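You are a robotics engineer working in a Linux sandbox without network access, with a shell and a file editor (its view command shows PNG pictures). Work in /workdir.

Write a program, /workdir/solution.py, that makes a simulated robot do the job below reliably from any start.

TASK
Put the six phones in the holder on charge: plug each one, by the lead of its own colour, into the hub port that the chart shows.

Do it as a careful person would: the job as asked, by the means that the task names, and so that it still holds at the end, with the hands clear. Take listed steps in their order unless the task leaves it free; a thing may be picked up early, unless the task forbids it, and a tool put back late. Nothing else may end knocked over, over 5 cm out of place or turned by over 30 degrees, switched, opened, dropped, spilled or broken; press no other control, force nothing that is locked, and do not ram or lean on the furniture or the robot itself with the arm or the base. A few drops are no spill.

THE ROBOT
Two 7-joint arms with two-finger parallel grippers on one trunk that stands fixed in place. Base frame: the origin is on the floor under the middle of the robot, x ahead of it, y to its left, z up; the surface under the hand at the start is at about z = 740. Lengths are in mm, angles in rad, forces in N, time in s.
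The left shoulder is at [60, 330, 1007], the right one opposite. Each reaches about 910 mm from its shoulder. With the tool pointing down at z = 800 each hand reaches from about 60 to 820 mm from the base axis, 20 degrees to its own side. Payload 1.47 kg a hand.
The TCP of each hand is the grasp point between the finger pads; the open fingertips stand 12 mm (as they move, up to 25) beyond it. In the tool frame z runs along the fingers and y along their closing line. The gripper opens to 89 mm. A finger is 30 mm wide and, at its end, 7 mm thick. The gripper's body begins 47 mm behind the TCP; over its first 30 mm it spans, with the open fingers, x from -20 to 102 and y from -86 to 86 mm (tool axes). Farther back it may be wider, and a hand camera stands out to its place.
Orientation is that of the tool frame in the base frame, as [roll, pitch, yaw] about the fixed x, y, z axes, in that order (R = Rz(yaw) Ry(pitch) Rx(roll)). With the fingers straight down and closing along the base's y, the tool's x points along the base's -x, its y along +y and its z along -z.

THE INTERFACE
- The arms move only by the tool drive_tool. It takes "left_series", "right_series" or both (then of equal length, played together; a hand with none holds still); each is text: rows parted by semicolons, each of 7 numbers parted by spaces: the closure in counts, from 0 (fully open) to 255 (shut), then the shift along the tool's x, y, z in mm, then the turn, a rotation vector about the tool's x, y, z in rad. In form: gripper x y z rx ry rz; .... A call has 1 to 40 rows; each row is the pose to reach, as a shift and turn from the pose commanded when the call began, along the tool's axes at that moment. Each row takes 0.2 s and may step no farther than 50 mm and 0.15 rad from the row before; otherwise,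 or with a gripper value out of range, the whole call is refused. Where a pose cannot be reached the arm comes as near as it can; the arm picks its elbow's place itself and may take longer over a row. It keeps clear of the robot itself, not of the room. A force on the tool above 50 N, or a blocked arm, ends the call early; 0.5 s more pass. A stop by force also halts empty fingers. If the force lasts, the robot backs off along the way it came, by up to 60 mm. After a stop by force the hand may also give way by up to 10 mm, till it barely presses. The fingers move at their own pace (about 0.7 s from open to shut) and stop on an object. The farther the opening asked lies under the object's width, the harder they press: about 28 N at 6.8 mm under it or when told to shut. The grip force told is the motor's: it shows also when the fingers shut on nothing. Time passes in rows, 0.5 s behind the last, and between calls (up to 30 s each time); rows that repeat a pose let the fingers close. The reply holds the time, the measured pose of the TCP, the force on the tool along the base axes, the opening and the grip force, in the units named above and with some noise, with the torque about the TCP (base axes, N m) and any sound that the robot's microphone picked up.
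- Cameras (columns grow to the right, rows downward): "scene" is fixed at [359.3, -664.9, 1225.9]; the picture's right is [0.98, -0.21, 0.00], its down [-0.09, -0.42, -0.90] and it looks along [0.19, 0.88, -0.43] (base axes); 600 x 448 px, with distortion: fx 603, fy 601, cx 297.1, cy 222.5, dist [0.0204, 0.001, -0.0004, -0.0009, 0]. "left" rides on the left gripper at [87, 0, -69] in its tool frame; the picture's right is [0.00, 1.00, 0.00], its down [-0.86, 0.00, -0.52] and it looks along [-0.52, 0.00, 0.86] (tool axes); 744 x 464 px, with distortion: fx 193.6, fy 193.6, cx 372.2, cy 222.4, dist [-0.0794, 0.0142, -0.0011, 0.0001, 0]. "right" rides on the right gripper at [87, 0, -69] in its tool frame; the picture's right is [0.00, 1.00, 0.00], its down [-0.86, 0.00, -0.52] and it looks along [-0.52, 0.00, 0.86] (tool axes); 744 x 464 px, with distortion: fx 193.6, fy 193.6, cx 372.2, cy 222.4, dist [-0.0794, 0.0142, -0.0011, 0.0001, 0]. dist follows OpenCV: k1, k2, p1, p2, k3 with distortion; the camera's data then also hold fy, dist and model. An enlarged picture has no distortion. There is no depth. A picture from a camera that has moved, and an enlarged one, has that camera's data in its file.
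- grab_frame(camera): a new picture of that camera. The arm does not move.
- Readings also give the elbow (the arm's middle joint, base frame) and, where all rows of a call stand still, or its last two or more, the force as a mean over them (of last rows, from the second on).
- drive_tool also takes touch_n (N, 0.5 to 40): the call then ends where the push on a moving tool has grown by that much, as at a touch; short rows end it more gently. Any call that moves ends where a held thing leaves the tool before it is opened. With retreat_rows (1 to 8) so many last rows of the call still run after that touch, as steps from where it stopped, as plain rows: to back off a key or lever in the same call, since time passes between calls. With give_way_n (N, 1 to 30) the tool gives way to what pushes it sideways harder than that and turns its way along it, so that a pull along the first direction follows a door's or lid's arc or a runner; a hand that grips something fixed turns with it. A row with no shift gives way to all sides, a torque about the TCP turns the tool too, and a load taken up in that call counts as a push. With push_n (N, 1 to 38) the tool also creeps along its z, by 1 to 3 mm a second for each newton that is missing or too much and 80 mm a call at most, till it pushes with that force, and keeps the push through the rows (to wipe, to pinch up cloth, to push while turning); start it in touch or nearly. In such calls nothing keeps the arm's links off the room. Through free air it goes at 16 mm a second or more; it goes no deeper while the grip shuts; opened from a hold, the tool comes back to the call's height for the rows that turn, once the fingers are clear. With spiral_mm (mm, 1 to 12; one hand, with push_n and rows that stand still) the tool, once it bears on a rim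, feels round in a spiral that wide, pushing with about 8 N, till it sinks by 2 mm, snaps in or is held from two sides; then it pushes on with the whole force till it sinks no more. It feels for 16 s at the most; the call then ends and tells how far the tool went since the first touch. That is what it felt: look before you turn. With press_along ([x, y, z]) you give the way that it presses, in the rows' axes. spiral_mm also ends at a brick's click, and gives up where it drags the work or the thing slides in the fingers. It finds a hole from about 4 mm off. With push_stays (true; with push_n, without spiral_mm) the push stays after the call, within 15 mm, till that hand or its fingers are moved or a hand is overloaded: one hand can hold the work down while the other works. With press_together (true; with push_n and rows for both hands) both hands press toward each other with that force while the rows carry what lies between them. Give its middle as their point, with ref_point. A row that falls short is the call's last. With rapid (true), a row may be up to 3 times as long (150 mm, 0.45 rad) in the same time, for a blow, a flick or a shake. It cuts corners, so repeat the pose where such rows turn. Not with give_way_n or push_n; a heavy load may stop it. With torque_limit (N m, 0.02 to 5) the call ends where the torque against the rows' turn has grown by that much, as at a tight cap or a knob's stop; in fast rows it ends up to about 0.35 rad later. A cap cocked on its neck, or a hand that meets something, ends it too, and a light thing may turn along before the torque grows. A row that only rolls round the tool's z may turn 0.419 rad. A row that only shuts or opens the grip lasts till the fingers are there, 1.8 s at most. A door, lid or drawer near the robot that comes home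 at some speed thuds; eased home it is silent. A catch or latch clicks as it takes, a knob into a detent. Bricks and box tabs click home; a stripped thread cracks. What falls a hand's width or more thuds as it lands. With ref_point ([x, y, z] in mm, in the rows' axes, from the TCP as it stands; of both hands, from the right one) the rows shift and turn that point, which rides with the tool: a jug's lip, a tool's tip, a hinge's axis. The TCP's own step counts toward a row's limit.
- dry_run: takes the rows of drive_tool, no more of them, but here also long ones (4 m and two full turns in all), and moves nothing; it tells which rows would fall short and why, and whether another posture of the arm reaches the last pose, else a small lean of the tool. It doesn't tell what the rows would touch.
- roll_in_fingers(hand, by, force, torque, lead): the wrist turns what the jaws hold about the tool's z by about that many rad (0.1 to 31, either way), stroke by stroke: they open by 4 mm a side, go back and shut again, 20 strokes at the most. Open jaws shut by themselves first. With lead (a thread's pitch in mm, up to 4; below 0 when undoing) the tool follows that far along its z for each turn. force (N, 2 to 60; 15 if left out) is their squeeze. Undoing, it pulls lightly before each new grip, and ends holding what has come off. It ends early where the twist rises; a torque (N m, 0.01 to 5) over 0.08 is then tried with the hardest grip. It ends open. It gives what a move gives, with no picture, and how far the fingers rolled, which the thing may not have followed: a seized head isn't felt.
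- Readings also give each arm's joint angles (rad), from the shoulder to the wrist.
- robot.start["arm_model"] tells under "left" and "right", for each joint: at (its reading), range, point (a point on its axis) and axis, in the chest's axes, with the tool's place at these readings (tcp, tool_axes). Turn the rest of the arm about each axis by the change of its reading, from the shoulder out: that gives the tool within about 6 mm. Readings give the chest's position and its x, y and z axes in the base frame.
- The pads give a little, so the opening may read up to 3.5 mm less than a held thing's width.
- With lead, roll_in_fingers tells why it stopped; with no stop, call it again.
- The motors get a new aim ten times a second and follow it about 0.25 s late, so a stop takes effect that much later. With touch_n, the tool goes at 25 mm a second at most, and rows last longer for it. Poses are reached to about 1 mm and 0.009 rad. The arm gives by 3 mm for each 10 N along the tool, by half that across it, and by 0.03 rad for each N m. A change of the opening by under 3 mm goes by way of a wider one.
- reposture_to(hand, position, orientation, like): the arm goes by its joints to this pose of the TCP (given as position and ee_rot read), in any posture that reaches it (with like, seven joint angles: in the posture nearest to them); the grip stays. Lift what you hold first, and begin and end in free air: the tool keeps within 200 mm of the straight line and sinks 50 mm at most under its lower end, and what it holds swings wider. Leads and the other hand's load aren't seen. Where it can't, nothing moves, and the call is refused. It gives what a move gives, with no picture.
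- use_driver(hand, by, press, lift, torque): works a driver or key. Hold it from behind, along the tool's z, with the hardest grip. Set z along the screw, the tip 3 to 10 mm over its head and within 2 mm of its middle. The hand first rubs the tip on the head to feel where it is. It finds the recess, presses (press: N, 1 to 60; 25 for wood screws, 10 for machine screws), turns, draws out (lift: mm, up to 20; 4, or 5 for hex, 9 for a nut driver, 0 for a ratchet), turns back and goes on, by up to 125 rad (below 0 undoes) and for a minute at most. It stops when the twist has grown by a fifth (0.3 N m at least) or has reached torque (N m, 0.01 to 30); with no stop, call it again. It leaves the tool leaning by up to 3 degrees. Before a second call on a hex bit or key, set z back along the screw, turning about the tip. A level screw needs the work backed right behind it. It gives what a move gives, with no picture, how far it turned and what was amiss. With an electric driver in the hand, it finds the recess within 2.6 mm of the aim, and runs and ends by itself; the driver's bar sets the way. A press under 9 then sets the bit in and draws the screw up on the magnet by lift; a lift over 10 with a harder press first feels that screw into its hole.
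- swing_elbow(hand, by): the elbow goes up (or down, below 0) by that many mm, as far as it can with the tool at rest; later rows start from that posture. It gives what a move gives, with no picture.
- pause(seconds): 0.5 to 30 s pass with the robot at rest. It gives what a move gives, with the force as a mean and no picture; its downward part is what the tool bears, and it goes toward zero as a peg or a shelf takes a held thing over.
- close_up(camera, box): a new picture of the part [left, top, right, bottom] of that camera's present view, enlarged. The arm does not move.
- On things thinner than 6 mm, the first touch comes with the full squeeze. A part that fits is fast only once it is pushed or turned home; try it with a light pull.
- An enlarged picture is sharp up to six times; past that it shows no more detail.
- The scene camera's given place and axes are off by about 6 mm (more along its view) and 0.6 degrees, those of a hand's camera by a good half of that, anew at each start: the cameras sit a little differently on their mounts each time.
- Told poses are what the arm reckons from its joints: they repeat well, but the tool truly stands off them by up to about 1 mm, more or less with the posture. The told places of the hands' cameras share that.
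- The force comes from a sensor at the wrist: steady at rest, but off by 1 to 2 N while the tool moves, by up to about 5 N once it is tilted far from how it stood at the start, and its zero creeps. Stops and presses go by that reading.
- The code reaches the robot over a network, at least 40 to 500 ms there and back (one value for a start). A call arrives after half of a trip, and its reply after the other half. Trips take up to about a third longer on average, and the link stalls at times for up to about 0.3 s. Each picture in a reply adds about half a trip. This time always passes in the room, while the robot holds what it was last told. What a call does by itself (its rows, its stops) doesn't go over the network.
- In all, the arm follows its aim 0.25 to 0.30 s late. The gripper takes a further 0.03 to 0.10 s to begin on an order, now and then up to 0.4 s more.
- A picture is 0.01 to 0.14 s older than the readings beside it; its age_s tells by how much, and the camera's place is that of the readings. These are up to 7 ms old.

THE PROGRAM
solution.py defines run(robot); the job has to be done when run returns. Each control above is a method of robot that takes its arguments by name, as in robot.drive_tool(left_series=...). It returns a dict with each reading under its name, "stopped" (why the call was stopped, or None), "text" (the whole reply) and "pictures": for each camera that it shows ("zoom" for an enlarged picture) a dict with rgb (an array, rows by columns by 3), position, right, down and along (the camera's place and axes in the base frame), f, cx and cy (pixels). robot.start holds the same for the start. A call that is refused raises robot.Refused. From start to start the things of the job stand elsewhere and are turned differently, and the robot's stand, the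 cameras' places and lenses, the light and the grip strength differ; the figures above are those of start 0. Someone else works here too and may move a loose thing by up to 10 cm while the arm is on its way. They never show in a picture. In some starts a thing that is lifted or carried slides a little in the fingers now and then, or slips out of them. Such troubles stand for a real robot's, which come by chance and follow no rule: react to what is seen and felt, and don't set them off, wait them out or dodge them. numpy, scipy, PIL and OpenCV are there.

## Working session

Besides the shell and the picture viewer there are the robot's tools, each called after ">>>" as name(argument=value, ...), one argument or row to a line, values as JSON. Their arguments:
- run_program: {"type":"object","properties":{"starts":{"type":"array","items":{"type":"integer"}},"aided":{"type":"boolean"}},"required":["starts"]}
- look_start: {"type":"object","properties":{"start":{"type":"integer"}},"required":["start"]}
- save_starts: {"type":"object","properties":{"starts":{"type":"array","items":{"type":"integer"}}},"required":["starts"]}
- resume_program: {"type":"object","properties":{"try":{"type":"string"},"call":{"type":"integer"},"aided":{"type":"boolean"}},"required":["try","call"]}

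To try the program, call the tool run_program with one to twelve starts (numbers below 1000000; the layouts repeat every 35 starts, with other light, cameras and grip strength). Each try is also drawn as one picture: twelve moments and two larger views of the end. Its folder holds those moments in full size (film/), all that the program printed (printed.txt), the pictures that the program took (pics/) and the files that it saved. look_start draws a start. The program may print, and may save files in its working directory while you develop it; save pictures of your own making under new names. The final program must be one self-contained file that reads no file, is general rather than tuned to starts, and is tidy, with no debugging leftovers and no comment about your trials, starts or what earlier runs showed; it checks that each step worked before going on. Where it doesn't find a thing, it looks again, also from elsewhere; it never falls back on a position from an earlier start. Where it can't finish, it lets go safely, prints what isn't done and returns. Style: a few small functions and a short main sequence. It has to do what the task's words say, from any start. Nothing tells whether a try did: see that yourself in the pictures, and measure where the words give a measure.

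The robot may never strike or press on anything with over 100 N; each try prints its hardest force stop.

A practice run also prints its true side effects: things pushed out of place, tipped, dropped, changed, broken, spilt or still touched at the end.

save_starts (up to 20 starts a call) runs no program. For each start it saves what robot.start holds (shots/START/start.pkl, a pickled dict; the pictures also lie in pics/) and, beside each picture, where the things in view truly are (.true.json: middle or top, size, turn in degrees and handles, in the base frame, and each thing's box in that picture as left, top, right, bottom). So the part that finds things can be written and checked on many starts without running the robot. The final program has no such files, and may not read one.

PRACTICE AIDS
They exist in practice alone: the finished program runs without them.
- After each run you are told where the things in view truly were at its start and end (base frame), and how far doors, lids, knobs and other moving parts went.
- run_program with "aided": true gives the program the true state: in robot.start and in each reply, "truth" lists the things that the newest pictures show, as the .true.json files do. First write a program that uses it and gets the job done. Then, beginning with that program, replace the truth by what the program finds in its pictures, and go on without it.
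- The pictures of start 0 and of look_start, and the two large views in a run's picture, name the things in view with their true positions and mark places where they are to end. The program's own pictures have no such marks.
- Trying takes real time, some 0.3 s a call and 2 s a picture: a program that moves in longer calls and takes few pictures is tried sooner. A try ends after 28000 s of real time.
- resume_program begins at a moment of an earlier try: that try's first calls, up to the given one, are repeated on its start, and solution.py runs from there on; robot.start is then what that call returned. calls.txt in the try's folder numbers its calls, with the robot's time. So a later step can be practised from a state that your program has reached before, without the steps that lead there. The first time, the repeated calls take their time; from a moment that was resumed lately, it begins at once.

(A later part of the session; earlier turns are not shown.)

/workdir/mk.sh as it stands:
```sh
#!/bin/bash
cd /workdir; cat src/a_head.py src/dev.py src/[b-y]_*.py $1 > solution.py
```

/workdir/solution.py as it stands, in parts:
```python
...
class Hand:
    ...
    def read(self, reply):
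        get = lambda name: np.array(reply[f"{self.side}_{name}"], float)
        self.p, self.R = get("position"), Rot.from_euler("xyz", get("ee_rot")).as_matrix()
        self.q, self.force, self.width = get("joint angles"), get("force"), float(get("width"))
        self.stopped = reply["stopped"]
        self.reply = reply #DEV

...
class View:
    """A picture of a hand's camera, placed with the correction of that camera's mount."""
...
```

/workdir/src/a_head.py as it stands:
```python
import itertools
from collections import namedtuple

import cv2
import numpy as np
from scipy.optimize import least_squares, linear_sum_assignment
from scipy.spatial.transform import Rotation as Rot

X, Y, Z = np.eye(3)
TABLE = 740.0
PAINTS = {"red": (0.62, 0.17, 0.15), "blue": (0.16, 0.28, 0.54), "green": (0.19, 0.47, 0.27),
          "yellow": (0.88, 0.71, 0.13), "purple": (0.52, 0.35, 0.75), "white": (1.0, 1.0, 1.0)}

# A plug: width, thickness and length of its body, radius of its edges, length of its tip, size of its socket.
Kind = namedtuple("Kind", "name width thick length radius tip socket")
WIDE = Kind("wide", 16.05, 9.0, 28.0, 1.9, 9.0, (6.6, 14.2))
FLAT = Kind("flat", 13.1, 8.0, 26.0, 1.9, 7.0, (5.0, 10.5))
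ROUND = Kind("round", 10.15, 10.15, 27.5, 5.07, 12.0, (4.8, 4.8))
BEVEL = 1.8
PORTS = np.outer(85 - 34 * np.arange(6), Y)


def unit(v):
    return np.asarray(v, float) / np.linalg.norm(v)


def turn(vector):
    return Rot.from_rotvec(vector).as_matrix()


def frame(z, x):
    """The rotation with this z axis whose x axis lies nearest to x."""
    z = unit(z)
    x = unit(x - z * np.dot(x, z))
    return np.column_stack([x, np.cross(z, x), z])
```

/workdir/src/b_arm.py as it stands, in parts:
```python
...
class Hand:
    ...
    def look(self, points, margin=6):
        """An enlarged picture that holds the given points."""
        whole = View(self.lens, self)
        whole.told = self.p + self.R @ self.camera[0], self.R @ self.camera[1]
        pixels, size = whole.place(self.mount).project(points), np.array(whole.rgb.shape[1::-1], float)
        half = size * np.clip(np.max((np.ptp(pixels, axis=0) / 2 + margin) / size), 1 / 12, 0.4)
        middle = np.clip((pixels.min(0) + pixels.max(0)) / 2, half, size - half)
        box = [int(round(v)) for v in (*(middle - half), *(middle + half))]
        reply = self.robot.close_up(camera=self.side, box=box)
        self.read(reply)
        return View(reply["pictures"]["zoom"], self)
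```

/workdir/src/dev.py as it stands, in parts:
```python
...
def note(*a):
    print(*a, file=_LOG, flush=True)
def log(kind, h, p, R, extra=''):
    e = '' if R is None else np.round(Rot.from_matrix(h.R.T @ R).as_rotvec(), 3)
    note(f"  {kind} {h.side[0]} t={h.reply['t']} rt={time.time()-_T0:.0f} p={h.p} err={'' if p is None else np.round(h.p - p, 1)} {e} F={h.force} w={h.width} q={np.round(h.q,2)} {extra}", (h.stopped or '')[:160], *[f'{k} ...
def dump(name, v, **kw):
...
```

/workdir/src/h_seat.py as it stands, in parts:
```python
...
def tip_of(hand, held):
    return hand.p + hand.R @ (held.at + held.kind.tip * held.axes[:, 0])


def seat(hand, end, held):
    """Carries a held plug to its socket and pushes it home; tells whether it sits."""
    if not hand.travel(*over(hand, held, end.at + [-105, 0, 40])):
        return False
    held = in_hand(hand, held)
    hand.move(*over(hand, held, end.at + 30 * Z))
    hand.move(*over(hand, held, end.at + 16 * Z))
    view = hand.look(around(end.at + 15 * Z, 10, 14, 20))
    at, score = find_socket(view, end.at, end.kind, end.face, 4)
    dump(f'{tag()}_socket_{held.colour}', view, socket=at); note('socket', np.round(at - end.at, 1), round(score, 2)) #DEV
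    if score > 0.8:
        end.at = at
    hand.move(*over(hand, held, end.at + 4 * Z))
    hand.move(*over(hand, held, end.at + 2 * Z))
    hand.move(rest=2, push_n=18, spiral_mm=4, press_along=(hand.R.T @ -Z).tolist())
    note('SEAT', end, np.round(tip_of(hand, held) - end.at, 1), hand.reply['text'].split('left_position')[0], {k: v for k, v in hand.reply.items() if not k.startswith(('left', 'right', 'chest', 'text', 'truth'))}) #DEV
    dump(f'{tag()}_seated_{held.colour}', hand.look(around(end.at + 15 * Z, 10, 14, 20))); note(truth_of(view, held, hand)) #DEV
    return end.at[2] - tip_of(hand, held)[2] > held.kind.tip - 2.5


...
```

```bash
cd /workdir && sed -i "s/'stopped', 'pictures')) and k != 't'/'stopped', 'pictures', 'arm_model')) and k != 't'/" src/dev.py && grep -n "arm_model" src/dev.py | cut -c1-80; ./mk.sh && python3 -c "import ast;ast.parse(open('solution.py').read())"; nproc; free -g
```

```text
8:    note(f"  {kind} {h.side[0]} t={h.reply['t']} rt={time.time()-_T0:.0f} p={h
2
               total        used        free      shared  buff/cache   available
Mem:               3           0           3           0           0           3
Swap:              0           0           0
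```

>>> run_program(
  starts=[0,2,8,12],
  aided=true,
)

```text
start 0: the program crashed; ended at 12 s after 5 calls; force stops 0; side effects: none; picture: runs/012_start0/film.png
truly, at the start (base frame, mm): red charging lead middle [612.0, 402.0, 743.0]; red wide plug middle [728.0, 427.0, 744.0], turned -86.0 degrees; red small plug middle [730.0, 391.0, 744.0], turned -86.0 degrees; blue charging lead middle [477.0, 390.0, 742.0]; blue wide plug middle [598.0, 386.0, 744.0], turned -101.0 degrees; blue small plug middle [594.0, 350.0, 745.0], turned -101.0 degrees; green charging lead middle [501.0, 265.0, 742.0]; green wide plug middle [615.0, 301.0, 744.0], turned -81.0 degrees; green small plug middle [621.0, 266.0, 744.0], turned -81.0 degrees; yellow charging lead middle [564.0, -6.0, 742.0]; yellow wide plug middle [643.0, 87.0, 744.0], turned -68.0 degrees; yellow small plug middle [656.0, 54.0, 744.0], turned -68.0 degrees; white charging lead middle [507.0, -99.0, 742.0]; white wide plug middle [627.0, -98.0, 744.0], turned -98.0 degrees; white small plug middle [625.0, -134.0, 745.0], turned -98.0 degrees; purple charging lead middle [579.0, -159.0, 742.0]
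truly, at the end (base frame, mm): red charging lead middle [612.0, 402.0, 743.0]; red wide plug middle [728.0, 427.0, 744.0], turned -86.0 degrees; red small plug middle [730.0, 391.0, 744.0], turned -86.0 degrees; blue charging lead middle [477.0, 390.0, 742.0]; blue wide plug middle [598.0, 386.0, 744.0], turned -101.0 degrees; blue small plug middle [594.0, 350.0, 745.0], turned -101.0 degrees; green charging lead middle [501.0, 265.0, 742.0]; green wide plug middle [615.0, 301.0, 744.0], turned -81.0 degrees; green small plug middle [621.0, 266.0, 744.0], turned -81.0 degrees; yellow charging lead middle [564.0, -6.0, 742.0]; yellow wide plug middle [643.0, 87.0, 744.0], turned -68.0 degrees; yellow small plug middle [656.0, 54.0, 744.0], turned -68.0 degrees; white charging lead middle [507.0, -99.0, 742.0]; white wide plug middle [627.0, -98.0, 744.0], turned -98.0 degrees; white small plug middle [625.0, -134.0, 745.0], turned -98.0 degrees; purple charging lead middle [579.0, -159.0, 742.0]
Traceback (most recent call last):
  File "solution.py", line 820, in run
    hub_view = calibrate(hand)
  File "solution.py", line 634, in calibrate
    views.append(hand.look(around(bench.hub - 15 * X, 35, 125, 0)))
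                 ~~~~~~~~~^^^^^^^^^^^^^^^^^^^^^^^^^^^^^^^^^^^^^^^^
  File "solution.py", line 237, in look
    self.read(reply)
    ~~~~~~~~~^^^^^^^
  File "solution.py", line 168, in read
    self.p, self.R = get("position"), Rot.from_euler("xyz", get("ee_rot")).as_matrix()
                     ~~~^^^^^^^^^^^^
  File "solution.py", line 167, in <lambda>
    get = lambda name: np.array(reply[f"{self.side}_{name}"], float)
                                ~~~~~^^^^^^^^^^^^^^^^^^^^^^^
KeyError: 'right_position'

start 2: the program crashed; ended at 12 s after 5 calls; force stops 0; side effects: none; picture: runs/012_start2/film.png
truly, at the start (base frame, mm): red charging lead middle [448.0, 375.0, 742.0]; red wide plug middle [562.0, 415.0, 744.0], turned -79.0 degrees; red small plug middle [568.0, 379.0, 744.0], turned -79.0 degrees; blue charging lead middle [401.0, 295.0, 742.0]; blue wide plug middle [517.0, 327.0, 744.0], turned -83.0 degrees; blue small plug middle [524.0, 292.0, 745.0], turned -83.0 degrees; green charging lead middle [460.0, 222.0, 742.0]; green wide plug middle [576.0, 223.0, 744.0], turned -88.0 degrees; green small plug middle [577.0, 187.0, 744.0], turned -88.0 degrees; yellow charging lead middle [486.0, -12.0, 757.0]; yellow wide plug middle [589.0, -33.0, 744.0], turned -95.0 degrees; yellow small plug middle [586.0, -69.0, 744.0], turned -95.0 degrees; white charging lead middle [414.0, -114.0, 743.0]; white wide plug middle [532.0, -140.0, 744.0], turned -111.0 degrees; white small plug middle [521.0, -173.0, 746.0], turned -112.0 degrees; purple charging lead middle [565.0, -181.0, 742.0]
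truly, at the end (base frame, mm): red charging lead middle [448.0, 375.0, 742.0]; red wide plug middle [562.0, 415.0, 744.0], turned -79.0 degrees; red small plug middle [568.0, 379.0, 744.0], turned -79.0 degrees; blue charging lead middle [401.0, 295.0, 742.0]; blue wide plug middle [517.0, 327.0, 744.0], turned -83.0 degrees; blue small plug middle [524.0, 292.0, 745.0], turned -83.0 degrees; green charging lead middle [460.0, 222.0, 742.0]; green wide plug middle [576.0, 223.0, 744.0], turned -88.0 degrees; green small plug middle [577.0, 187.0, 744.0], turned -88.0 degrees; yellow charging lead middle [486.0, -12.0, 757.0]; yellow wide plug middle [589.0, -33.0, 744.0], turned -95.0 degrees; yellow small plug middle [586.0, -69.0, 744.0], turned -95.0 degrees; white charging lead middle [414.0, -114.0, 743.0]; white wide plug middle [532.0, -140.0, 744.0], turned -111.0 degrees; white small plug middle [521.0, -173.0, 746.0], turned -112.0 degrees; purple charging lead middle [565.0, -181.0, 742.0]
Traceback (most recent call last):
  File "solution.py", line 820, in run
    hub_view = calibrate(hand)
  File "solution.py", line 634, in calibrate
    views.append(hand.look(around(bench.hub - 15 * X, 35, 125, 0)))
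                 ~~~~~~~~~^^^^^^^^^^^^^^^^^^^^^^^^^^^^^^^^^^^^^^^^
  File "solution.py", line 237, in look
    self.read(reply)
    ~~~~~~~~~^^^^^^^
  File "solution.py", line 168, in read
    self.p, self.R = get("position"), Rot.from_euler("xyz", get("ee_rot")).as_matrix()
                     ~~~^^^^^^^^^^^^
  File "solution.py", line 167, in <lambda>
    get = lambda name: np.array(reply[f"{self.side}_{name}"], float)
                                ~~~~~^^^^^^^^^^^^^^^^^^^^^^^
KeyError: 'right_position'

start 8: the program crashed; ended at 12 s after 6 calls; force stops 0; side effects: none; picture: runs/012_start8/film.png
truly, at the start (base frame, mm): red charging lead middle [595.0, 265.0, 746.0]; red wide plug middle [686.0, 341.0, 744.0], turned -55.0 degrees; red small plug middle [707.0, 311.0, 744.0], turned -55.0 degrees; blue charging lead middle [499.0, 292.0, 742.0]; blue wide plug middle [616.0, 267.0, 744.0], turned -111.0 degrees; blue small plug middle [607.0, 233.0, 745.0], turned -111.0 degrees; green charging lead middle [556.0, 183.0, 742.0]; green wide plug middle [624.0, 126.0, 744.0], turned -87.0 degrees; green small plug middle [625.0, 90.0, 744.0], turned -87.0 degrees; yellow charging lead middle [541.0, -55.0, 756.0]; yellow wide plug middle [646.0, -21.0, 744.0], turned -83.0 degrees; yellow small plug middle [650.0, -57.0, 744.0], turned -83.0 degrees; white charging lead middle [520.0, -119.0, 742.0]; white wide plug middle [638.0, -141.0, 744.0], turned -109.0 degrees; white small plug middle [629.0, -177.0, 745.0], turned -109.0 degrees; purple charging lead middle [524.0, -286.0, 742.0]
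truly, at the end (base frame, mm): red charging lead middle [595.0, 265.0, 746.0]; red wide plug middle [686.0, 341.0, 744.0], turned -55.0 degrees; red small plug middle [707.0, 311.0, 744.0], turned -55.0 degrees; blue charging lead middle [499.0, 292.0, 742.0]; blue wide plug middle [616.0, 267.0, 744.0], turned -111.0 degrees; blue small plug middle [607.0, 233.0, 745.0], turned -111.0 degrees; green charging lead middle [556.0, 183.0, 742.0]; green wide plug middle [624.0, 126.0, 744.0], turned -87.0 degrees; green small plug middle [625.0, 90.0, 744.0], turned -87.0 degrees; yellow charging lead middle [541.0, -55.0, 756.0]; yellow wide plug middle [646.0, -21.0, 744.0], turned -83.0 degrees; yellow small plug middle [650.0, -57.0, 744.0], turned -83.0 degrees; white charging lead middle [520.0, -119.0, 742.0]; white wide plug middle [638.0, -141.0, 744.0], turned -109.0 degrees; white small plug middle [629.0, -177.0, 745.0], turned -109.0 degrees; purple charging lead middle [524.0, -286.0, 742.0]
Traceback (most recent call last):
  File "solution.py", line 820, in run
    hub_view = calibrate(hand)
  File "solution.py", line 634, in calibrate
    views.append(hand.look(around(bench.hub - 15 * X, 35, 125, 0)))
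                 ~~~~~~~~~^^^^^^^^^^^^^^^^^^^^^^^^^^^^^^^^^^^^^^^^
  File "solution.py", line 237, in look
    self.read(reply)
    ~~~~~~~~~^^^^^^^
  File "solution.py", line 168, in read
    self.p, self.R = get("position"), Rot.from_euler("xyz", get("ee_rot")).as_matrix()
                     ~~~^^^^^^^^^^^^
  File "solution.py", line 167, in <lambda>
    get = lambda name: np.array(reply[f"{self.side}_{name}"], float)
                                ~~~~~^^^^^^^^^^^^^^^^^^^^^^^
KeyError: 'right_position'

start 12: the program crashed; ended at 12 s after 5 calls; force stops 0; side effects: none; picture: runs/012_start12/film.png
truly, at the start (base frame, mm): red charging lead middle [429.0, 383.0, 742.0]; red wide plug middle [546.0, 411.0, 744.0], turned -85.0 degrees; red small plug middle [548.0, 375.0, 744.0], turned -85.0 degrees; blue charging lead middle [387.0, 282.0, 742.0]; blue wide plug middle [503.0, 314.0, 744.0], turned -83.0 degrees; blue small plug middle [510.0, 279.0, 745.0], turned -83.0 degrees; green charging lead middle [460.0, 259.0, 745.0]; green wide plug middle [580.0, 255.0, 744.0], turned -105.0 degrees; green small plug middle [570.0, 220.0, 744.0], turned -105.0 degrees; yellow charging lead middle [520.0, 55.0, 773.0]; yellow wide plug middle [604.0, -6.0, 744.0], turned -121.0 degrees; yellow small plug middle [585.0, -37.0, 744.0], turned -121.0 degrees; white charging lead middle [460.0, -115.0, 742.0]; white wide plug middle [578.0, -136.0, 744.0], turned -109.0 degrees; white small plug middle [570.0, -171.0, 745.0], turned -109.0 degrees; purple charging lead middle [337.0, -252.0, 741.0]
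truly, at the end (base frame, mm): red charging lead middle [429.0, 383.0, 742.0]; red wide plug middle [546.0, 411.0, 744.0], turned -85.0 degrees; red small plug middle [548.0, 375.0, 744.0], turned -85.0 degrees; blue charging lead middle [387.0, 282.0, 742.0]; blue wide plug middle [503.0, 314.0, 744.0], turned -83.0 degrees; blue small plug middle [510.0, 279.0, 745.0], turned -83.0 degrees; green charging lead middle [460.0, 259.0, 745.0]; green wide plug middle [580.0, 255.0, 744.0], turned -105.0 degrees; green small plug middle [570.0, 220.0, 744.0], turned -105.0 degrees; yellow charging lead middle [520.0, 55.0, 773.0]; yellow wide plug middle [604.0, -6.0, 744.0], turned -121.0 degrees; yellow small plug middle [585.0, -37.0, 744.0], turned -121.0 degrees; white charging lead middle [460.0, -115.0, 742.0]; white wide plug middle [578.0, -136.0, 744.0], turned -109.0 degrees; white small plug middle [570.0, -171.0, 745.0], turned -109.0 degrees; purple charging lead middle [337.0, -252.0, 741.0]
Traceback (most recent call last):
  File "solution.py", line 820, in run
    hub_view = calibrate(hand)
  File "solution.py", line 634, in calibrate
    views.append(hand.look(around(bench.hub - 15 * X, 35, 125, 0)))
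                 ~~~~~~~~~^^^^^^^^^^^^^^^^^^^^^^^^^^^^^^^^^^^^^^^^
  File "solution.py", line 237, in look
    self.read(reply)
    ~~~~~~~~~^^^^^^^
  File "solution.py", line 168, in read
    self.p, self.R = get("position"), Rot.from_euler("xyz", get("ee_rot")).as_matrix()
                     ~~~^^^^^^^^^^^^
  File "solution.py", line 167, in <lambda>
    get = lambda name: np.array(reply[f"{self.side}_{name}"], float)
                                ~~~~~^^^^^^^^^^^^^^^^^^^^^^^
KeyError: 'right_position'
```

```bash
cd /workdir && python3 - <<'E'
import re
s=open('src/b_arm.py').read()
s=s.replace("""        reply = self.robot.close_up(camera=self.side, box=box)
        self.read(reply)
        return View(reply["pictures"]["zoom"], self)
""","""        reply = self.robot.close_up(camera=self.side, box=box)
        self.reply = {**self.reply, 'truth': reply.get('truth')} #DEV
        return View(reply["pictures"]["zoom"], self)
""")
open('src/b_arm.py','w').write(s)
E
cat > src/z_dev.py <<'E'


_run = run
def run(robot):
    import traceback
    np.set_printoptions(precision=2, suppress=True, linewidth=250)
    try:
        _run(robot)
    except Exception:
        note(traceback.format_exc()); print('CRASH', traceback.format_exc().strip().split('\n')[-1][:200])
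E
cat > mk.sh <<'E'
#!/bin/bash
cd /workdir; cat src/a_head.py src/dev.py src/[b-y]_*.py $1 src/z_dev.py > solution.py; python3 -m py_compile solution.py
E
./mk.sh; cat runs/012_start0/log.txt
```

```text
  repo l t=2.6 rt=3 p=[ 407.4  381.1 1058.6] err=[ 0.4  0.4 -0.2] [-0.003  0.001 -0.   ] F=[-0.2  0.1  0.3] w=88.7 q=[-1.4  -0.98  0.78  2.28  0.73  1.54  0.76] [ 0. -0. -0.  0.  0.  0. -0.] 
  repo l t=5.0 rt=5 p=[ 407.7  415.8 1034.6] err=[-0.3 -0.2 -0.4] [-0.     0.    -0.001] F=[ 0.3  0.  -0.1] w=88.7 q=[-1.07 -0.72  0.6   2.39  0.52  1.24 -0.7 ] [ 0.01  0.01 -0.01  0.   -0.01 -0.    0.01] 
  repo r t=8.4 rt=8 p=[477.5  16.9 965.4] err=[-0.3  0.2 -0.2] [-0.004  0.001  0.001] F=[ 0.   0.1 -0.1] w=88.7 q=[ 0.68  0.16  0.15  1.91 -0.45  1.   -0.4 ] [-0. -0.  0.  0. -0. -0.  0.] 
  repo r t=11.4 rt=11 p=[450.9  55.4 870.9] err=[-0.  -0.3 -0.3] [ 0.    -0.002 -0.   ] F=[ 0.4 -0.3  0. ] w=88.7 q=[ 0.93  0.22 -0.07  2.17 -0.84  0.54  1.56] [ 0.02  0.   -0.02  0.    0.01 -0.   -0.01] 
```

>>> run_program(
  starts=[0,8],
  aided=true,
)

```text
start 0: the program ran to its end; ended at 503 s after 337 calls; force stops 0; side effects: none; picture: runs/013_start0/film.png
truly, at the start (base frame, mm): red charging lead middle [612.0, 402.0, 743.0]; red wide plug middle [728.0, 427.0, 744.0], turned -86.0 degrees; red small plug middle [730.0, 391.0, 744.0], turned -86.0 degrees; blue charging lead middle [477.0, 390.0, 742.0]; blue wide plug middle [598.0, 386.0, 744.0], turned -101.0 degrees; blue small plug middle [594.0, 350.0, 745.0], turned -101.0 degrees; green charging lead middle [501.0, 265.0, 742.0]; green wide plug middle [615.0, 301.0, 744.0], turned -81.0 degrees; green small plug middle [621.0, 266.0, 744.0], turned -81.0 degrees; yellow charging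 lead middle [564.0, -6.0, 742.0]; yellow wide plug middle [643.0, 87.0, 744.0], turned -68.0 degrees; yellow small plug middle [656.0, 54.0, 744.0], turned -68.0 degrees; white charging lead middle [507.0, -99.0, 742.0]; white wide plug middle [627.0, -98.0, 744.0], turned -98.0 degrees; white small plug middle [625.0, -134.0, 745.0], turned -98.0 degrees; purple charging lead middle [579.0, -159.0, 742.0]
truly, at the end (base frame, mm): red charging lead middle [525.0, 280.0, 784.0]; red wide plug middle [542.0, 183.0, 789.0], turned 89.0 degrees; red small plug middle [648.0, 347.0, 746.0], turned -76.0 degrees; blue charging lead middle [490.0, 279.0, 779.0]; blue wide plug middle [543.0, 215.0, 788.0], turned 91.0 degrees; blue small plug middle [614.0, 345.0, 745.0], turned 114.0 degrees; green charging lead middle [603.0, 167.0, 832.0]; green wide plug middle [544.0, 113.0, 788.0], turned 90.0 degrees; green small plug middle [703.0, 167.0, 888.0], turned -91.0 degrees; yellow charging lead middle [650.0, 141.0, 836.0]; yellow wide plug middle [544.0, 147.0, 788.0], turned 89.0 degrees; yellow small plug middle [705.0, 93.0, 888.0], turned 91.0 degrees; white charging lead middle [507.0, -94.0, 742.0]; white wide plug middle [627.0, -97.0, 744.0], turned -96.0 degrees; white small plug middle [627.0, -110.0, 745.0], turned -94.0 degrees; purple charging lead middle [610.0, 12.0, 834.0]

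start 8: the program ran to its end; ended at 352 s after 256 calls; force stops 0; side effects: none; picture: runs/013_start8/film.png
truly, at the start (base frame, mm): red charging lead middle [595.0, 265.0, 746.0]; red wide plug middle [686.0, 341.0, 744.0], turned -55.0 degrees; red small plug middle [707.0, 311.0, 744.0], turned -55.0 degrees; blue charging lead middle [499.0, 292.0, 742.0]; blue wide plug middle [616.0, 267.0, 744.0], turned -111.0 degrees; blue small plug middle [607.0, 233.0, 745.0], turned -111.0 degrees; green charging lead middle [556.0, 183.0, 742.0]; green wide plug middle [624.0, 126.0, 744.0], turned -87.0 degrees; green small plug middle [625.0, 90.0, 744.0], turned -87.0 degrees; yellow charging lead middle [541.0, -55.0, 756.0]; yellow wide plug middle [646.0, -21.0, 744.0], turned -83.0 degrees; yellow small plug middle [650.0, -57.0, 744.0], turned -83.0 degrees; white charging lead middle [520.0, -119.0, 742.0]; white wide plug middle [638.0, -141.0, 744.0], turned -109.0 degrees; white small plug middle [629.0, -177.0, 745.0], turned -109.0 degrees; purple charging lead middle [524.0, -286.0, 742.0]
truly, at the end (base frame, mm): red charging lead middle [595.0, 266.0, 746.0]; red wide plug middle [686.0, 341.0, 744.0], turned -55.0 degrees; red small plug middle [707.0, 311.0, 744.0], turned -55.0 degrees; blue charging lead middle [499.0, 292.0, 742.0]; blue wide plug middle [616.0, 267.0, 744.0], turned -111.0 degrees; blue small plug middle [607.0, 233.0, 745.0], turned -111.0 degrees; green charging lead middle [531.0, 94.0, 770.0]; green wide plug middle [542.0, 14.0, 789.0], turned 90.0 degrees; green small plug middle [639.0, 90.0, 744.0], turned -85.0 degrees; yellow charging lead middle [663.0, 69.0, 836.0]; yellow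 wide plug middle [626.0, 34.0, 750.0], turned -108.0 degrees; yellow small plug middle [705.0, -7.0, 888.0], turned 90.0 degrees; white charging lead middle [513.0, -60.0, 767.0]; white wide plug middle [543.0, -55.0, 788.0], turned 91.0 degrees; white small plug middle [614.0, -172.0, 745.0], turned -125.0 degrees; purple charging lead middle [692.0, -197.0, 816.0]
```

```bash
cd /workdir && grep -v "^  " runs/013_start0/log.txt | cut -c1-420 | head -150
```

```text
ports 18 [  0.68  -2.96  -2.48   0.     0.     0.   544.91 130.04 775.07   0.  ] rms 0.07731963224554918
chart [0.92 0.93 0.88 0.91 0.87 0.91] [1. 1. 1. 1. 1. 0.] [2 1 4 3 5 6]
phone yellow [160.8 -37.  100.4] flat 0.11 0.99 0.99
phone purple [ 160.9 -184.6  100.7] flat 0.11 1.0 0.99
phone white [ 160.8 -110.8   84.6] round 0.08 0.99 0.99
===== the yellow lead's plug for the hub
search 40 160 ['yellow wide [656.9  92.9 743.8] yaw=22 dip=0 roll=0 s=0.90', 'yellow flat [670.3  59.5 743.3] yaw=22 dip=1 roll=5 s=0.82']
grip 0.21 0
close yellow wide [656.9  92.6 744.9] yaw=22 dip=0 roll=-0 s=0.88 moved [-0.  -0.4  1.1] clutter 0.0 TRUE [643.0, 87.0, 744.0] yaw -68.0 tilt 90 z [740.0, 749.0] err [0.9 0.4 1. ]
touch [ 0.9 -0.6  0.7]
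held yellow wide [440.8 146.1 827.1] yaw=-30 dip=89 roll=1 s=0.49 moved [-2.8  1.1 -1. ] [-0.01  0.02  0.01] TRUE [441.0, 147.0, 839.0] yaw 90.0 tilt 0 z [816.0, 862.0] err [-0.5 -0.8  2.1]
socket [-0.4 -0.2  0. ] 0.87
SEAT the yellow lead's plug for the hub [-0.1 -0.9 -8. ] t: 74.9
 {'stopped': 'stopped in row 3 (right hand): it sank and bears again, or is held from two sides; the commanded pose is now the measured one', 't': 74.9, 'the right tool went since the first touch': [-1.6, -1.3, -8.0], 'heard': 'snap', 'stopped in row 3 (right hand)': 'it sank and bears again, or is held from two sides; the commanded pose is now the measured one', 'pictures': {}}
TRUE [543.0, 146.0, 788.0] yaw 89.0 tilt 4 z [765.0, 812.0]
===== the yellow lead's plug for the phone
search 40 160 ['yellow flat [668.2  56.8 743.7] yaw=22 dip=0 roll=3 s=0.85']
grip 0.21 0
close yellow flat [668.6  56.3 744.1] yaw=22 dip=0 roll=-0 s=0.86 moved [ 0.4 -0.5  0.4] clutter 0.0 TRUE [654.0, 51.0, 744.0] yaw -68.0 tilt 90 z [740.0, 748.0] err [1.6 0.1 0.2]
touch [0.5 0.3 0.8]
held yellow flat [600.4  92.4 926.4] yaw=-51 dip=88 roll=1 s=0.38 moved [-3.8  0.5  0.2] [-0.01  0.01  0.02] TRUE [601.0, 93.0, 938.0] yaw 92.0 tilt 1 z [917.0, 959.0] err [-0.9 -0.3  2.4]
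socket [0. 0. 0.] 0.99
SEAT the yellow lead's plug for the phone [ 0.1 -0.4 -5.9] t: 118.8
 {'stopped': 'stopped in row 3 (right hand): it sank and bears again, or is held from two sides; the commanded pose is now the measured one', 't': 118.8, 'the right tool went since the first touch': [-1.8, 0.0, -7.1], 'heard': 'snap', 'stopped in row 3 (right hand)': 'it sank and bears again, or is held from two sides; the commanded pose is now the measured one', 'pictures': {}}
TRUE [705.0, 93.0, 888.0] yaw 91.0 tilt 3 z [867.0, 909.0]
===== the purple lead's plug for the hub
search 40 160 ['purple wide [ 715.5 -148.9  743.7] yaw=-12 dip=1 roll=-1 s=0.83', 'purple flat [ 708.  -184.2  743.5] yaw=-12 dip=1 roll=1 s=0.82']
grip 0.45 0
close purple wide [ 714.6 -148.4  745.1] yaw=-12 dip=1 roll=-0 s=0.87 moved [-0.9  0.5  1.4] clutter 0.0 
touch [0.4 0.4 0. ]
held purple wide [442.3  78.8 824.8] yaw=-160 dip=89 roll=0 s=0.54 moved [-0.9  0.2 -2.3] [-0.   -0.02  0.01] 
socket [-0.4 -0.2  0. ] 0.96
SEAT the purple lead's plug for the hub [  0.7  -0.1 -10.3] t: 160.2
 {'stopped': 'stopped in row 3 (right hand): it sank and bears again, or is held from two sides; the commanded pose is now the measured one', 't': 160.2, 'the right tool went since the first touch': [-1.0, 0.2, -7.8], 'heard': 'snap', 'stopped in row 3 (right hand)': 'it sank and bears again, or is held from two sides; the commanded pose is now the measured one', 'pictures': {}}

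===== the purple lead's plug for the phone
search 40 160 ['purple flat [ 630.3 -140.1  744.3] yaw=-61 dip=1 roll=7 s=0.72']
grip 0.21 0
close purple flat [ 631.2 -141.4  744.2] yaw=-61 dip=9 roll=21 s=0.63 moved [ 0.9 -1.3 -0.1] clutter 0.43609022556390975 
touch [0.4 1.  5.2]
held purple flat [603.9 -55.2 923.8] yaw=14 dip=89 roll=-0 s=0.25 moved [-0.8  0.3 -2.4] [ 0.    0.02 -0.01] 
socket [-0.6 -0.6  0. ] 1.0
SEAT the purple lead's plug for the phone [ 2.9  2.1 -9.7] t: 208.2
 {'stopped': 'stopped in row 3 (right hand): it sank and bears again, or is held from two sides; the commanded pose is now the measured one', 't': 208.2, 'the right tool went since the first touch': [-1.7, 1.7, -8.2], 'stopped in row 3 (right hand)': 'it sank and bears again, or is held from two sides; the commanded pose is now the measured one', 'pictures': {}}

===== the white lead's plug for the hub
search 40 160 []
search 50 280 ['white wide [641.8 -98.  744.2] yaw=-6 dip=-0 roll=0 s=0.54']
search 60 30 ['white round [572.3 172.1 780.5] yaw=90 dip=-0 roll=-0 s=0.48', 'white wide [569.  233.5 780.5] yaw=90 dip=-0 roll=0 s=0.48', 'white round [576.9 181.8 780.5] yaw=-13 dip=0 roll=-0 s=0.46']
search -110 200 []
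search -110 0 []
===== the white lead's plug for the phone
search 40 160 []
search 50 280 ['white wide [641.6 -97.9 744.2] yaw=-6 dip=0 roll=0 s=0.56']
search 60 30 ['white wide [577.  226.2 780.3] yaw=-0 dip=0 roll=0 s=0.49', 'white round [572.5 172.3 780.8] yaw=90 dip=-0 roll=-0 s=0.47']
search -110 200 []
search -110 0 []
ports 10 [ -2.49   2.7    2.92  -0.     0.     0.   543.97 129.6  773.92  -0.01] rms 0.09637188009987231
phone red [161.3 184.  101.7] flat 0.09 0.99 0.99
phone blue [160.8 110.6  86.1] round 0.21 0.97 0.96
phone green [160.5  37.2 102.1] flat 0.28 0.99 0.99
===== the green lead's plug for the hub
search 40 160 ['green wide [628.5 302.8 743.5] yaw=10 dip=0 roll=-0 s=0.74', 'green flat [634.  267.7 743.6] yaw=11 dip=-0 roll=-7 s=0.69']
grip 0.21 0
close green wide [628.9 303.4 744.3] yaw=9 dip=1 roll=0 s=0.85 moved [0.4 0.6 0.8] clutter 0.0 TRUE [615.0, 301.0, 744.0] yaw -81.0 tilt 90 z [740.0, 749.0] err [0.1 0.2 0.4]
touch [1.1 0.2 0.4]
held green wide [440.5 111.3 825.4] yaw=45 dip=90 roll=-0 s=0.55 moved [-1.3  1.8 -0.6] [-0.    0.01 -0.01] TRUE [441.0, 113.0, 839.0] yaw 89.0 tilt 1 z [816.0, 862.0] err [-0.6 -1.7  0.4]
socket [-1.2 -0.8  0. ] 0.95
SEAT the green lead's plug for the hub [ 0.3 -0.9 -9.4] t: 317.9
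 {'stopped': 'stopped in row 3 (left hand): it sank and bears again, or is held from two sides; the commanded pose is now the measured one', 't': 317.9, 'the left tool went since the first touch': [-1.7, -0.3, -8.0], 'heard': 'snap', 'stopped in row 3 (left hand)': 'it sank and bears again, or is held from two sides; the commanded pose is now the measured one', 'pictures': {}}
TRUE [543.0, 113.0, 788.0] yaw 89.0 tilt 3 z [765.0, 811.0]
===== the green lead's plug for the phone
search 40 160 ['green flat [633.2 255.  743.9] yaw=-3 dip=-0 roll=-6 s=0.69']
grip 0.21 0
close green flat [634.3 254.4 743.8] yaw=-6 dip=0 roll=-1 s=0.82 moved [ 1.2 -0.6 -0.1] clutter 0.0 TRUE [620.0, 256.0, 744.0] yaw 85.0 tilt 90 z [740.0, 748.0] err [ 0.4 -0.2 -0.2]
touch [0.  0.2 1. ]
held green flat [599.5 165.6 924.8] yaw=7 dip=89 roll=-0 s=0.50 moved [-1.8  1.3  0.1] [-0.    0.02 -0.  ] TRUE [600.0, 167.0, 938.0] yaw -90.0 tilt 1 z [918.0, 959.0] err [-0.7 -1.4  0.8]
socket [-0.8 -0.8  0. ] 0.99
SEAT the green lead's plug for the phone [ 3.7 -0.6 -8.4] t: 366.6
 {'stopped': 'stopped in row 3 (left hand): it sank and bears again, or is held from two sides; the commanded pose is now the measured one', 't': 366.6, 'the left tool went since the first touch': [1.4, 0.0, -6.3], 'heard': 'snap', 'stopped in row 3 (left hand)': 'it sank and bears again, or is held from two sides; the commanded pose is now the measured one', 'pictures': {}}
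TRUE [707.0, 167.0, 888.0] yaw -92.0 tilt 2 z [867.0, 909.0]
===== the red lead's plug for the hub
search 40 160 ['red wide [742.3 427.  743.2] yaw=4 dip=1 roll=0 s=0.87', 'red flat [744.4 390.9 742.9] yaw=4 dip=1 roll=3 s=0.81']
grip 0.21 0
close red wide [741.8 427.2 744.3] yaw=4 dip=1 roll=0 s=0.87 moved [-0.5  0.3  1.1] clutter 0.0 TRUE [728.0, 427.0, 744.0] yaw -86.0 tilt 90 z [740.0, 749.0] err [-0.1 -0.6  0.5]
touch [-0.3 -0.9  0.6]
held red wide [440.8 179.5 826.3] yaw=-56 dip=90 roll=0 s=0.53 moved [-2.1  1.2 -0.9] [-0.01 -0.    0.  ] TRUE [442.0, 181.0, 839.0] yaw 90.0 tilt 2 z [816.0, 862.0] err [-1.2 -1.5  1.3]
socket [-1.  -1.4  0. ] 0.85
SEAT the red lead's plug for the hub [ 0.2  0.1 -7.2] t: 405.5
 {'stopped': 'stopped in row 3 (left hand): it sank and bears again, or is held from two sides; the commanded pose is now the measured one', 't': 405.5, 'the left tool went since the first touch': [-2.6, 0.5, -8.3], 'heard': 'snap', 'stopped in row 3 (left hand)': 'it sank and bears again, or is held from two sides; the commanded pose is now the measured one', 'pictures': {}}
TRUE [543.0, 181.0, 789.0] yaw 90.0 tilt 4 z [766.0, 813.0]
===== the red lead's plug for the phone
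search 40 160 []
search 50 280 []
search 60 30 []
search -110 200 []
search -110 0 []
===== the blue lead's plug for the hub
search 40 160 ['blue round [604.5 347.1 744.3] yaw=-11 dip=-0 roll=-0 s=0.82', 'blue wide [610.9 381.9 743.8] yaw=-12 dip=0 roll=5 s=0.77']
grip 0.21 0
close blue wide [610.5 382.8 744.9] yaw=-11 dip=1 roll=0 s=0.86 moved [-0.4  0.8  1.1] clutter 0.0 TRUE [598.0, 386.0, 744.0] yaw -101.0 tilt 90 z [740.0, 749.0] err [-1.2 -0.6  1.2]
touch [-0.1  0.5 -0.3]
held blue wide [440.4 213.9 825.6] yaw=53 dip=89 roll=-1 s=0.53 moved [-1.4  0.9 -0.7] [-0.02  0.01 -0.01] TRUE [441.0, 215.0, 839.0] yaw 91.0 tilt 1 z [815.0, 862.0] err [-0.7 -1.3  0.6]
socket [-0.6 -1.2  0. ] 0.93
SEAT the blue lead's plug for the hub [-0.1  0.2 -8.9] t: 463.6
 {'stopped': 'stopped in row 3 (left hand): it sank and bears again, or is held from two sides; the commanded pose is now the measured one', 't': 463.6, 'the left tool went since the first touch': [-2.0, 0.1, -8.5], 'heard': 'snap', 'stopped in row 3 (left hand)': 'it sank and bears again, or is held from two sides; the commanded pose is now the measured one', 'pictures': {}}
TRUE [543.0, 215.0, 788.0] yaw 91.0 tilt 3 z [765.0, 811.0]
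===== the blue lead's plug for the phone
search 40 160 ['blue round [605.5 339.9 744.5] yaw=19 dip=-0 roll=-0 s=0.86']
grip 0.21 0
close blue round [606.4 339.8 744.3] yaw=19 dip=-2 roll=-0 s=0.83 moved [ 0.9 -0.1 -0.2] clutter 0.0 TRUE [595.0, 336.0, 745.0] yaw 109.0 tilt 90 z [739.0, 751.0] err [-0.4 -0.3 -1.1]
touch [0.8 0.8 3.8]
REFUSED it found no way there; nothing moved
```

View /workdir/runs/013_start0/film.png

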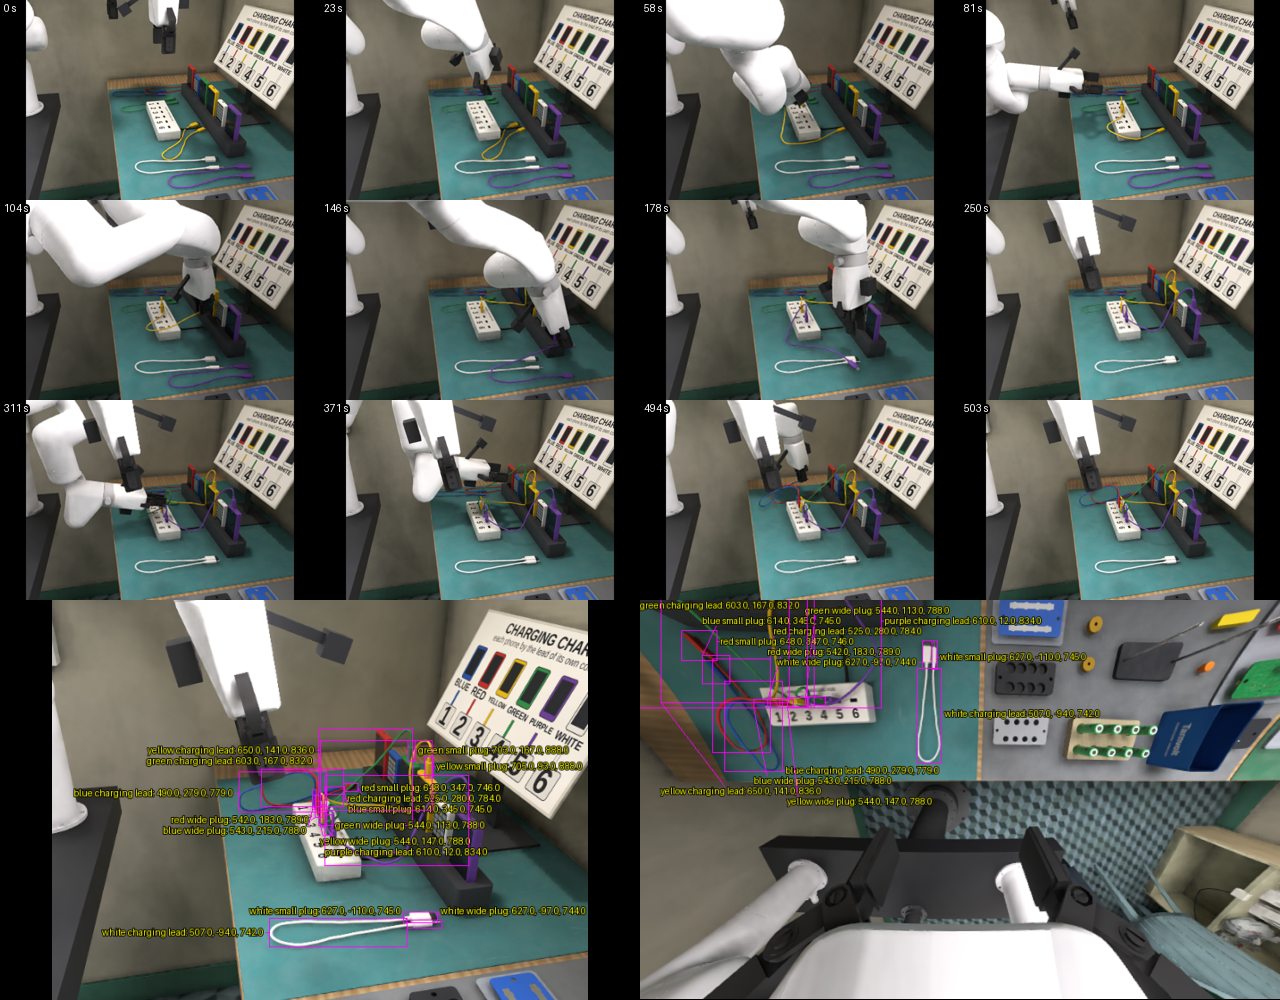

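```bash
cd /workdir && python3 - <<'E'
s=open('src/h_seat.py').read()
s=s.replace("""note('SEAT', end, np.round(tip_of(hand, held) - end.at, 1), hand.reply['text'].split('left_position')[0], {k: v for k, v in hand.reply.items() if not k.startswith(('left', 'right', 'chest', 'text', 'truth'))}) #DEV""","""note('SEAT', end, np.round(tip_of(hand, held) - end.at, 1), hand.reply.get('heard'), [v for k, v in hand.reply.items() if 'first touch' in k], (hand.stopped or '')[30:70]) #DEV""")
open('src/h_seat.py','w').write(s)
E
grep -v "^  " runs/013_start8/log.txt | sed -e "s/{'stopped.*first touch'//" -e "s/'stopped in row.*//" | cut -c1-260 | head -150
```

```text
ports 15 [  0.39  -0.32  -3.63   0.    -0.     0.   542.9   29.29 773.83  -0.  ] rms 0.06735702532416503
chart [0.89 0.91 0.92 0.94 0.61 0.86] [1. 1. 1. 1. 1. 0.] [2 1 4 3 5 6]
phone yellow [161.2 -37.2 100.4] flat 0.09 0.99 0.99
phone purple [ 161.  -185.3  100.1] flat 0.09 0.99 0.99
phone white [ 161.1 -111.1   84.1] round 0.01 0.98 0.97
===== the yellow lead's plug for the hub
search 40 160 ['yellow flat [662.7 -56.3 743.5] yaw=7 dip=0 roll=5 s=0.83', 'yellow wide [658.8 -19.7 742.7] yaw=7 dip=1 roll=12 s=0.66']
grip 0.21 0
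close yellow wide [658.2 -20.2 744. ] yaw=7 dip=-0 roll=5 s=0.62 moved [-0.6 -0.5  1.3] clutter 0.0 TRUE [646.0, -21.0, 744.0] yaw -83.0 tilt 90 z [740.0, 749.0] err [-1.7 -0.8 -0. ]
touch [0.7 0.2 1.1]
REFUSED it found no way there; nothing moved
===== the yellow lead's plug for the phone
search 40 160 ['yellow flat [663.1 -56.1 743.5] yaw=9 dip=0 roll=5 s=0.84', 'yellow wide [581.3  15.  777.6] yaw=-20 dip=-0 roll=0 s=0.69']
grip 0.21 0
close yellow flat [663.1 -55.8 743. ] yaw=9 dip=1 roll=0 s=0.84 moved [-0.   0.4 -0.5] clutter 0.0 TRUE [651.0, -58.0, 744.0] yaw -81.0 tilt 90 z [740.0, 748.0] err [-1.7  0.  -0.9]
touch [ 0.4 -0.1  1.4]
held yellow flat [597.8  -7.9 920.4] yaw=149 dip=89 roll=-0 s=0.49 moved [1.4 0.4 1.4] [-0.01 -0.01 -0.01] TRUE [599.0, -7.0, 935.0] yaw 90.0 tilt 1 z [914.0, 956.0] err [-1.1 -0.9 -0.6]
socket [-0.4 -0.2  0. ] 1.0
SEAT the yellow lead's plug for the phone [ 1.9  0.3 -7.9] t: 98.4
 : [-0.5, -0.2, -6.3], 'heard': 'snap', 
TRUE [705.0, -7.0, 888.0] yaw 89.0 tilt 3 z [867.0, 909.0]
===== the purple lead's plug for the hub
search 40 160 ['purple flat [ 655.6 -292.3  743.6] yaw=5 dip=1 roll=1 s=0.82', 'purple wide [ 652.4 -256.6  743.5] yaw=6 dip=0 roll=-0 s=0.82']
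grip 0.21 0
close purple wide [ 652.6 -256.6  744.4] yaw=5 dip=0 roll=-0 s=0.86 moved [ 0.1 -0.   0.9] clutter 0.0 
touch [-0.2 -0.1  0.7]
REFUSED it found no way there; nothing moved
===== the purple lead's plug for the phone
search 40 160 ['purple flat [ 655.5 -292.4  743.6] yaw=5 dip=0 roll=3 s=0.82', 'purple wide [ 558.5 -112.4  744.7] yaw=63 dip=-0 roll=1 s=0.82']
grip 0.21 0
close purple flat [ 656.  -292.6  743.6] yaw=5 dip=1 roll=0 s=0.81 moved [ 0.5 -0.2  0. ] clutter 0.0 
touch [-0.2  0.9  0.9]
held purple flat [ 598.6 -156.5  919.4] yaw=142 dip=89 roll=-1 s=0.49 moved [1.5 0.7 0.3] [ 0.   -0.02 -0.01] 
socket [0.  0.4 0. ] 1.0
SEAT the purple lead's plug for the phone [ 3.1 -0.3 -7.6] t: 161.3
 : [0.1, -0.8, -6.9], 'heard': 'snap', 

===== the white lead's plug for the hub
search 40 160 ['white round [ 637.9 -181.2  744.2] yaw=-20 dip=-0 roll=-0 s=0.87', 'white wide [ 648.9 -147.   744.3] yaw=-19 dip=-0 roll=1 s=0.86', 'white round [510.2  37.9 778.5] yaw=90 dip=-0 roll=0 s=0.49', 'white wide [567.1 -86.1 778.6] yaw=-90 dip=-0 r
grip 0.21 0
close white wide [ 649.4 -147.1  743.5] yaw=-19 dip=0 roll=-0 s=0.88 moved [ 0.5 -0.1 -0.8] clutter 0.0 TRUE [638.0, -141.0, 744.0] yaw -109.0 tilt 90 z [740.0, 749.0] err [-1.8 -1.5 -0.4]
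touch [0.1 0.5 1.4]
held white wide [436.9 -55.9 821.2] yaw=-178 dip=88 roll=0 s=0.26 moved [1.8 0.3 0.9] [-0.   -0.03  0.  ] TRUE [437.0, -55.0, 836.0] yaw 91.0 tilt 1 z [813.0, 859.0] err [ 0.3 -0.9 -0.8]
socket [1.2 0.  0. ] 0.96
SEAT the white lead's plug for the hub [-0.2 -0.3 -9.5] t: 199.3
 : [-1.4, 0.4, -7.7], 'heard': 'snap', 
TRUE [542.0, -55.0, 788.0] yaw 91.0 tilt 5 z [765.0, 811.0]
===== the white lead's plug for the phone
search 40 160 ['white round [ 624.7 -180.2  743.8] yaw=-29 dip=0 roll=-2 s=0.84', 'white round [ 541.5 -121.6  744.4] yaw=-46 dip=0 roll=-0 s=0.50', 'white wide [567.1 -85.9 778.7] yaw=-90 dip=0 roll=-1 s=0.47']
grip 0.21 0
close white round [ 626.5 -180.7  743.9] yaw=-29 dip=-2 roll=-1 s=0.74 moved [ 1.8 -0.5  0.1] clutter 0.2857142857142857 TRUE [617.0, -174.0, 745.0] yaw -119.0 tilt 90 z [738.0, 752.0] err [-1.4 -0.6 -1.4]
touch [ 0.1 -0.1  6.1]
ports 13 [  2.2    1.62   5.7   -0.     0.    -0.   543.75  30.8  774.66   0.  ] rms 0.057876932122725315
phone red [160.9 185.4  99. ] flat 0.01 0.99 0.99
phone blue [160.9 111.1  83.9] round 0.09 0.96 0.95
phone green [160.9  37.1 100.5] flat 0.01 0.98 0.98
===== the green lead's plug for the hub
NOROUTE left [531.81 191.31 946.02] [ 0.92 -0.    0.4  -0.   -1.   -0.    0.4   0.   -0.92] 2 [14, 145]
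NOROUTE left [541.81 311.31 946.02] [ 0.92 -0.    0.4  -0.   -1.   -0.    0.4   0.   -0.92] 2 [16, 67]
search 60 30 ['green wide [637.2 126.6 743.9] yaw=2 dip=0 roll=6 s=0.71', 'green flat [638.9  90.5 744. ] yaw=1 dip=0 roll=2 s=0.69', 'green flat [575.1 158.2 744.2] yaw=105 dip=-0 roll=-9 s=0.45']
grip 0.21 0
close green wide [637.1 127.4 745. ] yaw=3 dip=0 roll=0 s=0.84 moved [-0.2  0.9  1.2] clutter 0.0 TRUE [624.0, 126.0, 744.0] yaw -87.0 tilt 90 z [740.0, 749.0] err [-0.9  0.7  1.1]
touch [ 0.5 -0.5  0.4]
held green wide [438.4  12.4 821. ] yaw=159 dip=89 roll=-0 s=0.51 moved [ 1.9 -0.6 -0.6] [ 0.   -0.01 -0.01] TRUE [438.0, 12.0, 836.0] yaw 89.0 tilt 1 z [813.0, 859.0] err [ 0.6  0.3 -1. ]
socket [1.6 1.6 0. ] 0.94
SEAT the green lead's plug for the hub [ -2.2   0.5 -10. ] t: 305.1
 : [-2.7, 0.5, -7.5], 'heard': 'snap', 
TRUE [542.0, 14.0, 789.0] yaw 88.0 tilt 7 z [766.0, 813.0]
===== the green lead's plug for the phone
search 40 160 ['green flat [652.9  91.7 744.8] yaw=5 dip=-1 roll=-0 s=0.49']
search 50 280 ['green wide [652.9  90.6 743.3] yaw=5 dip=-1 roll=20 s=0.68']
search 60 30 []
search -110 200 []
search -110 0 []
===== the red lead's plug for the hub
search 40 160 ['red flat [717.3 320.  743.7] yaw=35 dip=1 roll=4 s=0.86', 'red wide [697.3 350.2 743. ] yaw=35 dip=1 roll=3 s=0.82']
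grip 0.21 0
NOROUTE left [678.7  337.11 875.5 ] [-0.8  -0.58  0.16 -0.57  0.82  0.11 -0.19  0.   -0.98] 1 [20]
===== the red lead's plug for the phone
search 40 160 ['red flat [717.6 319.9 743.3] yaw=35 dip=1 roll=3 s=0.86', 'red wide [697.4 350.1 742.9] yaw=35 dip=1 roll=3 s=0.81']
grip 0.21 -0.24
NOROUTE left [698.91 306.84 875.55] [-0.78 -0.56  0.29 -0.6   0.79 -0.08 -0.19 -0.24 -0.95] 3 [19, 23, 23]
===== the blue lead's plug for the hub
search 40 160 ['blue round [616.8 229.1 744.4] yaw=-21 dip=0 roll=-0 s=0.75', 'blue wide [628.6 263.  743. ] yaw=-21 dip=0 roll=7 s=0.61']
grip 0.21 0
NOROUTE left [607.09 271.04 875.3 ] [-0.92  0.35  0.19  0.34  0.94 -0.07 -0.2   0.   -0.98] 2 [19, 57]
===== the blue lead's plug for the phone
search 40 160 ['blue round [617.4 229.  743.7] yaw=-20 dip=0 roll=0 s=0.79', 'blue wide [628.6 263.  742.9] yaw=-20 dip=0 roll=7 s=0.62']
grip 0.21 0
NOROUTE left [595.81 237.02 875.45] [-0.92  0.35  0.19  0.34  0.94 -0.07 -0.2   0.   -0.98] 2 [31, 61]
```

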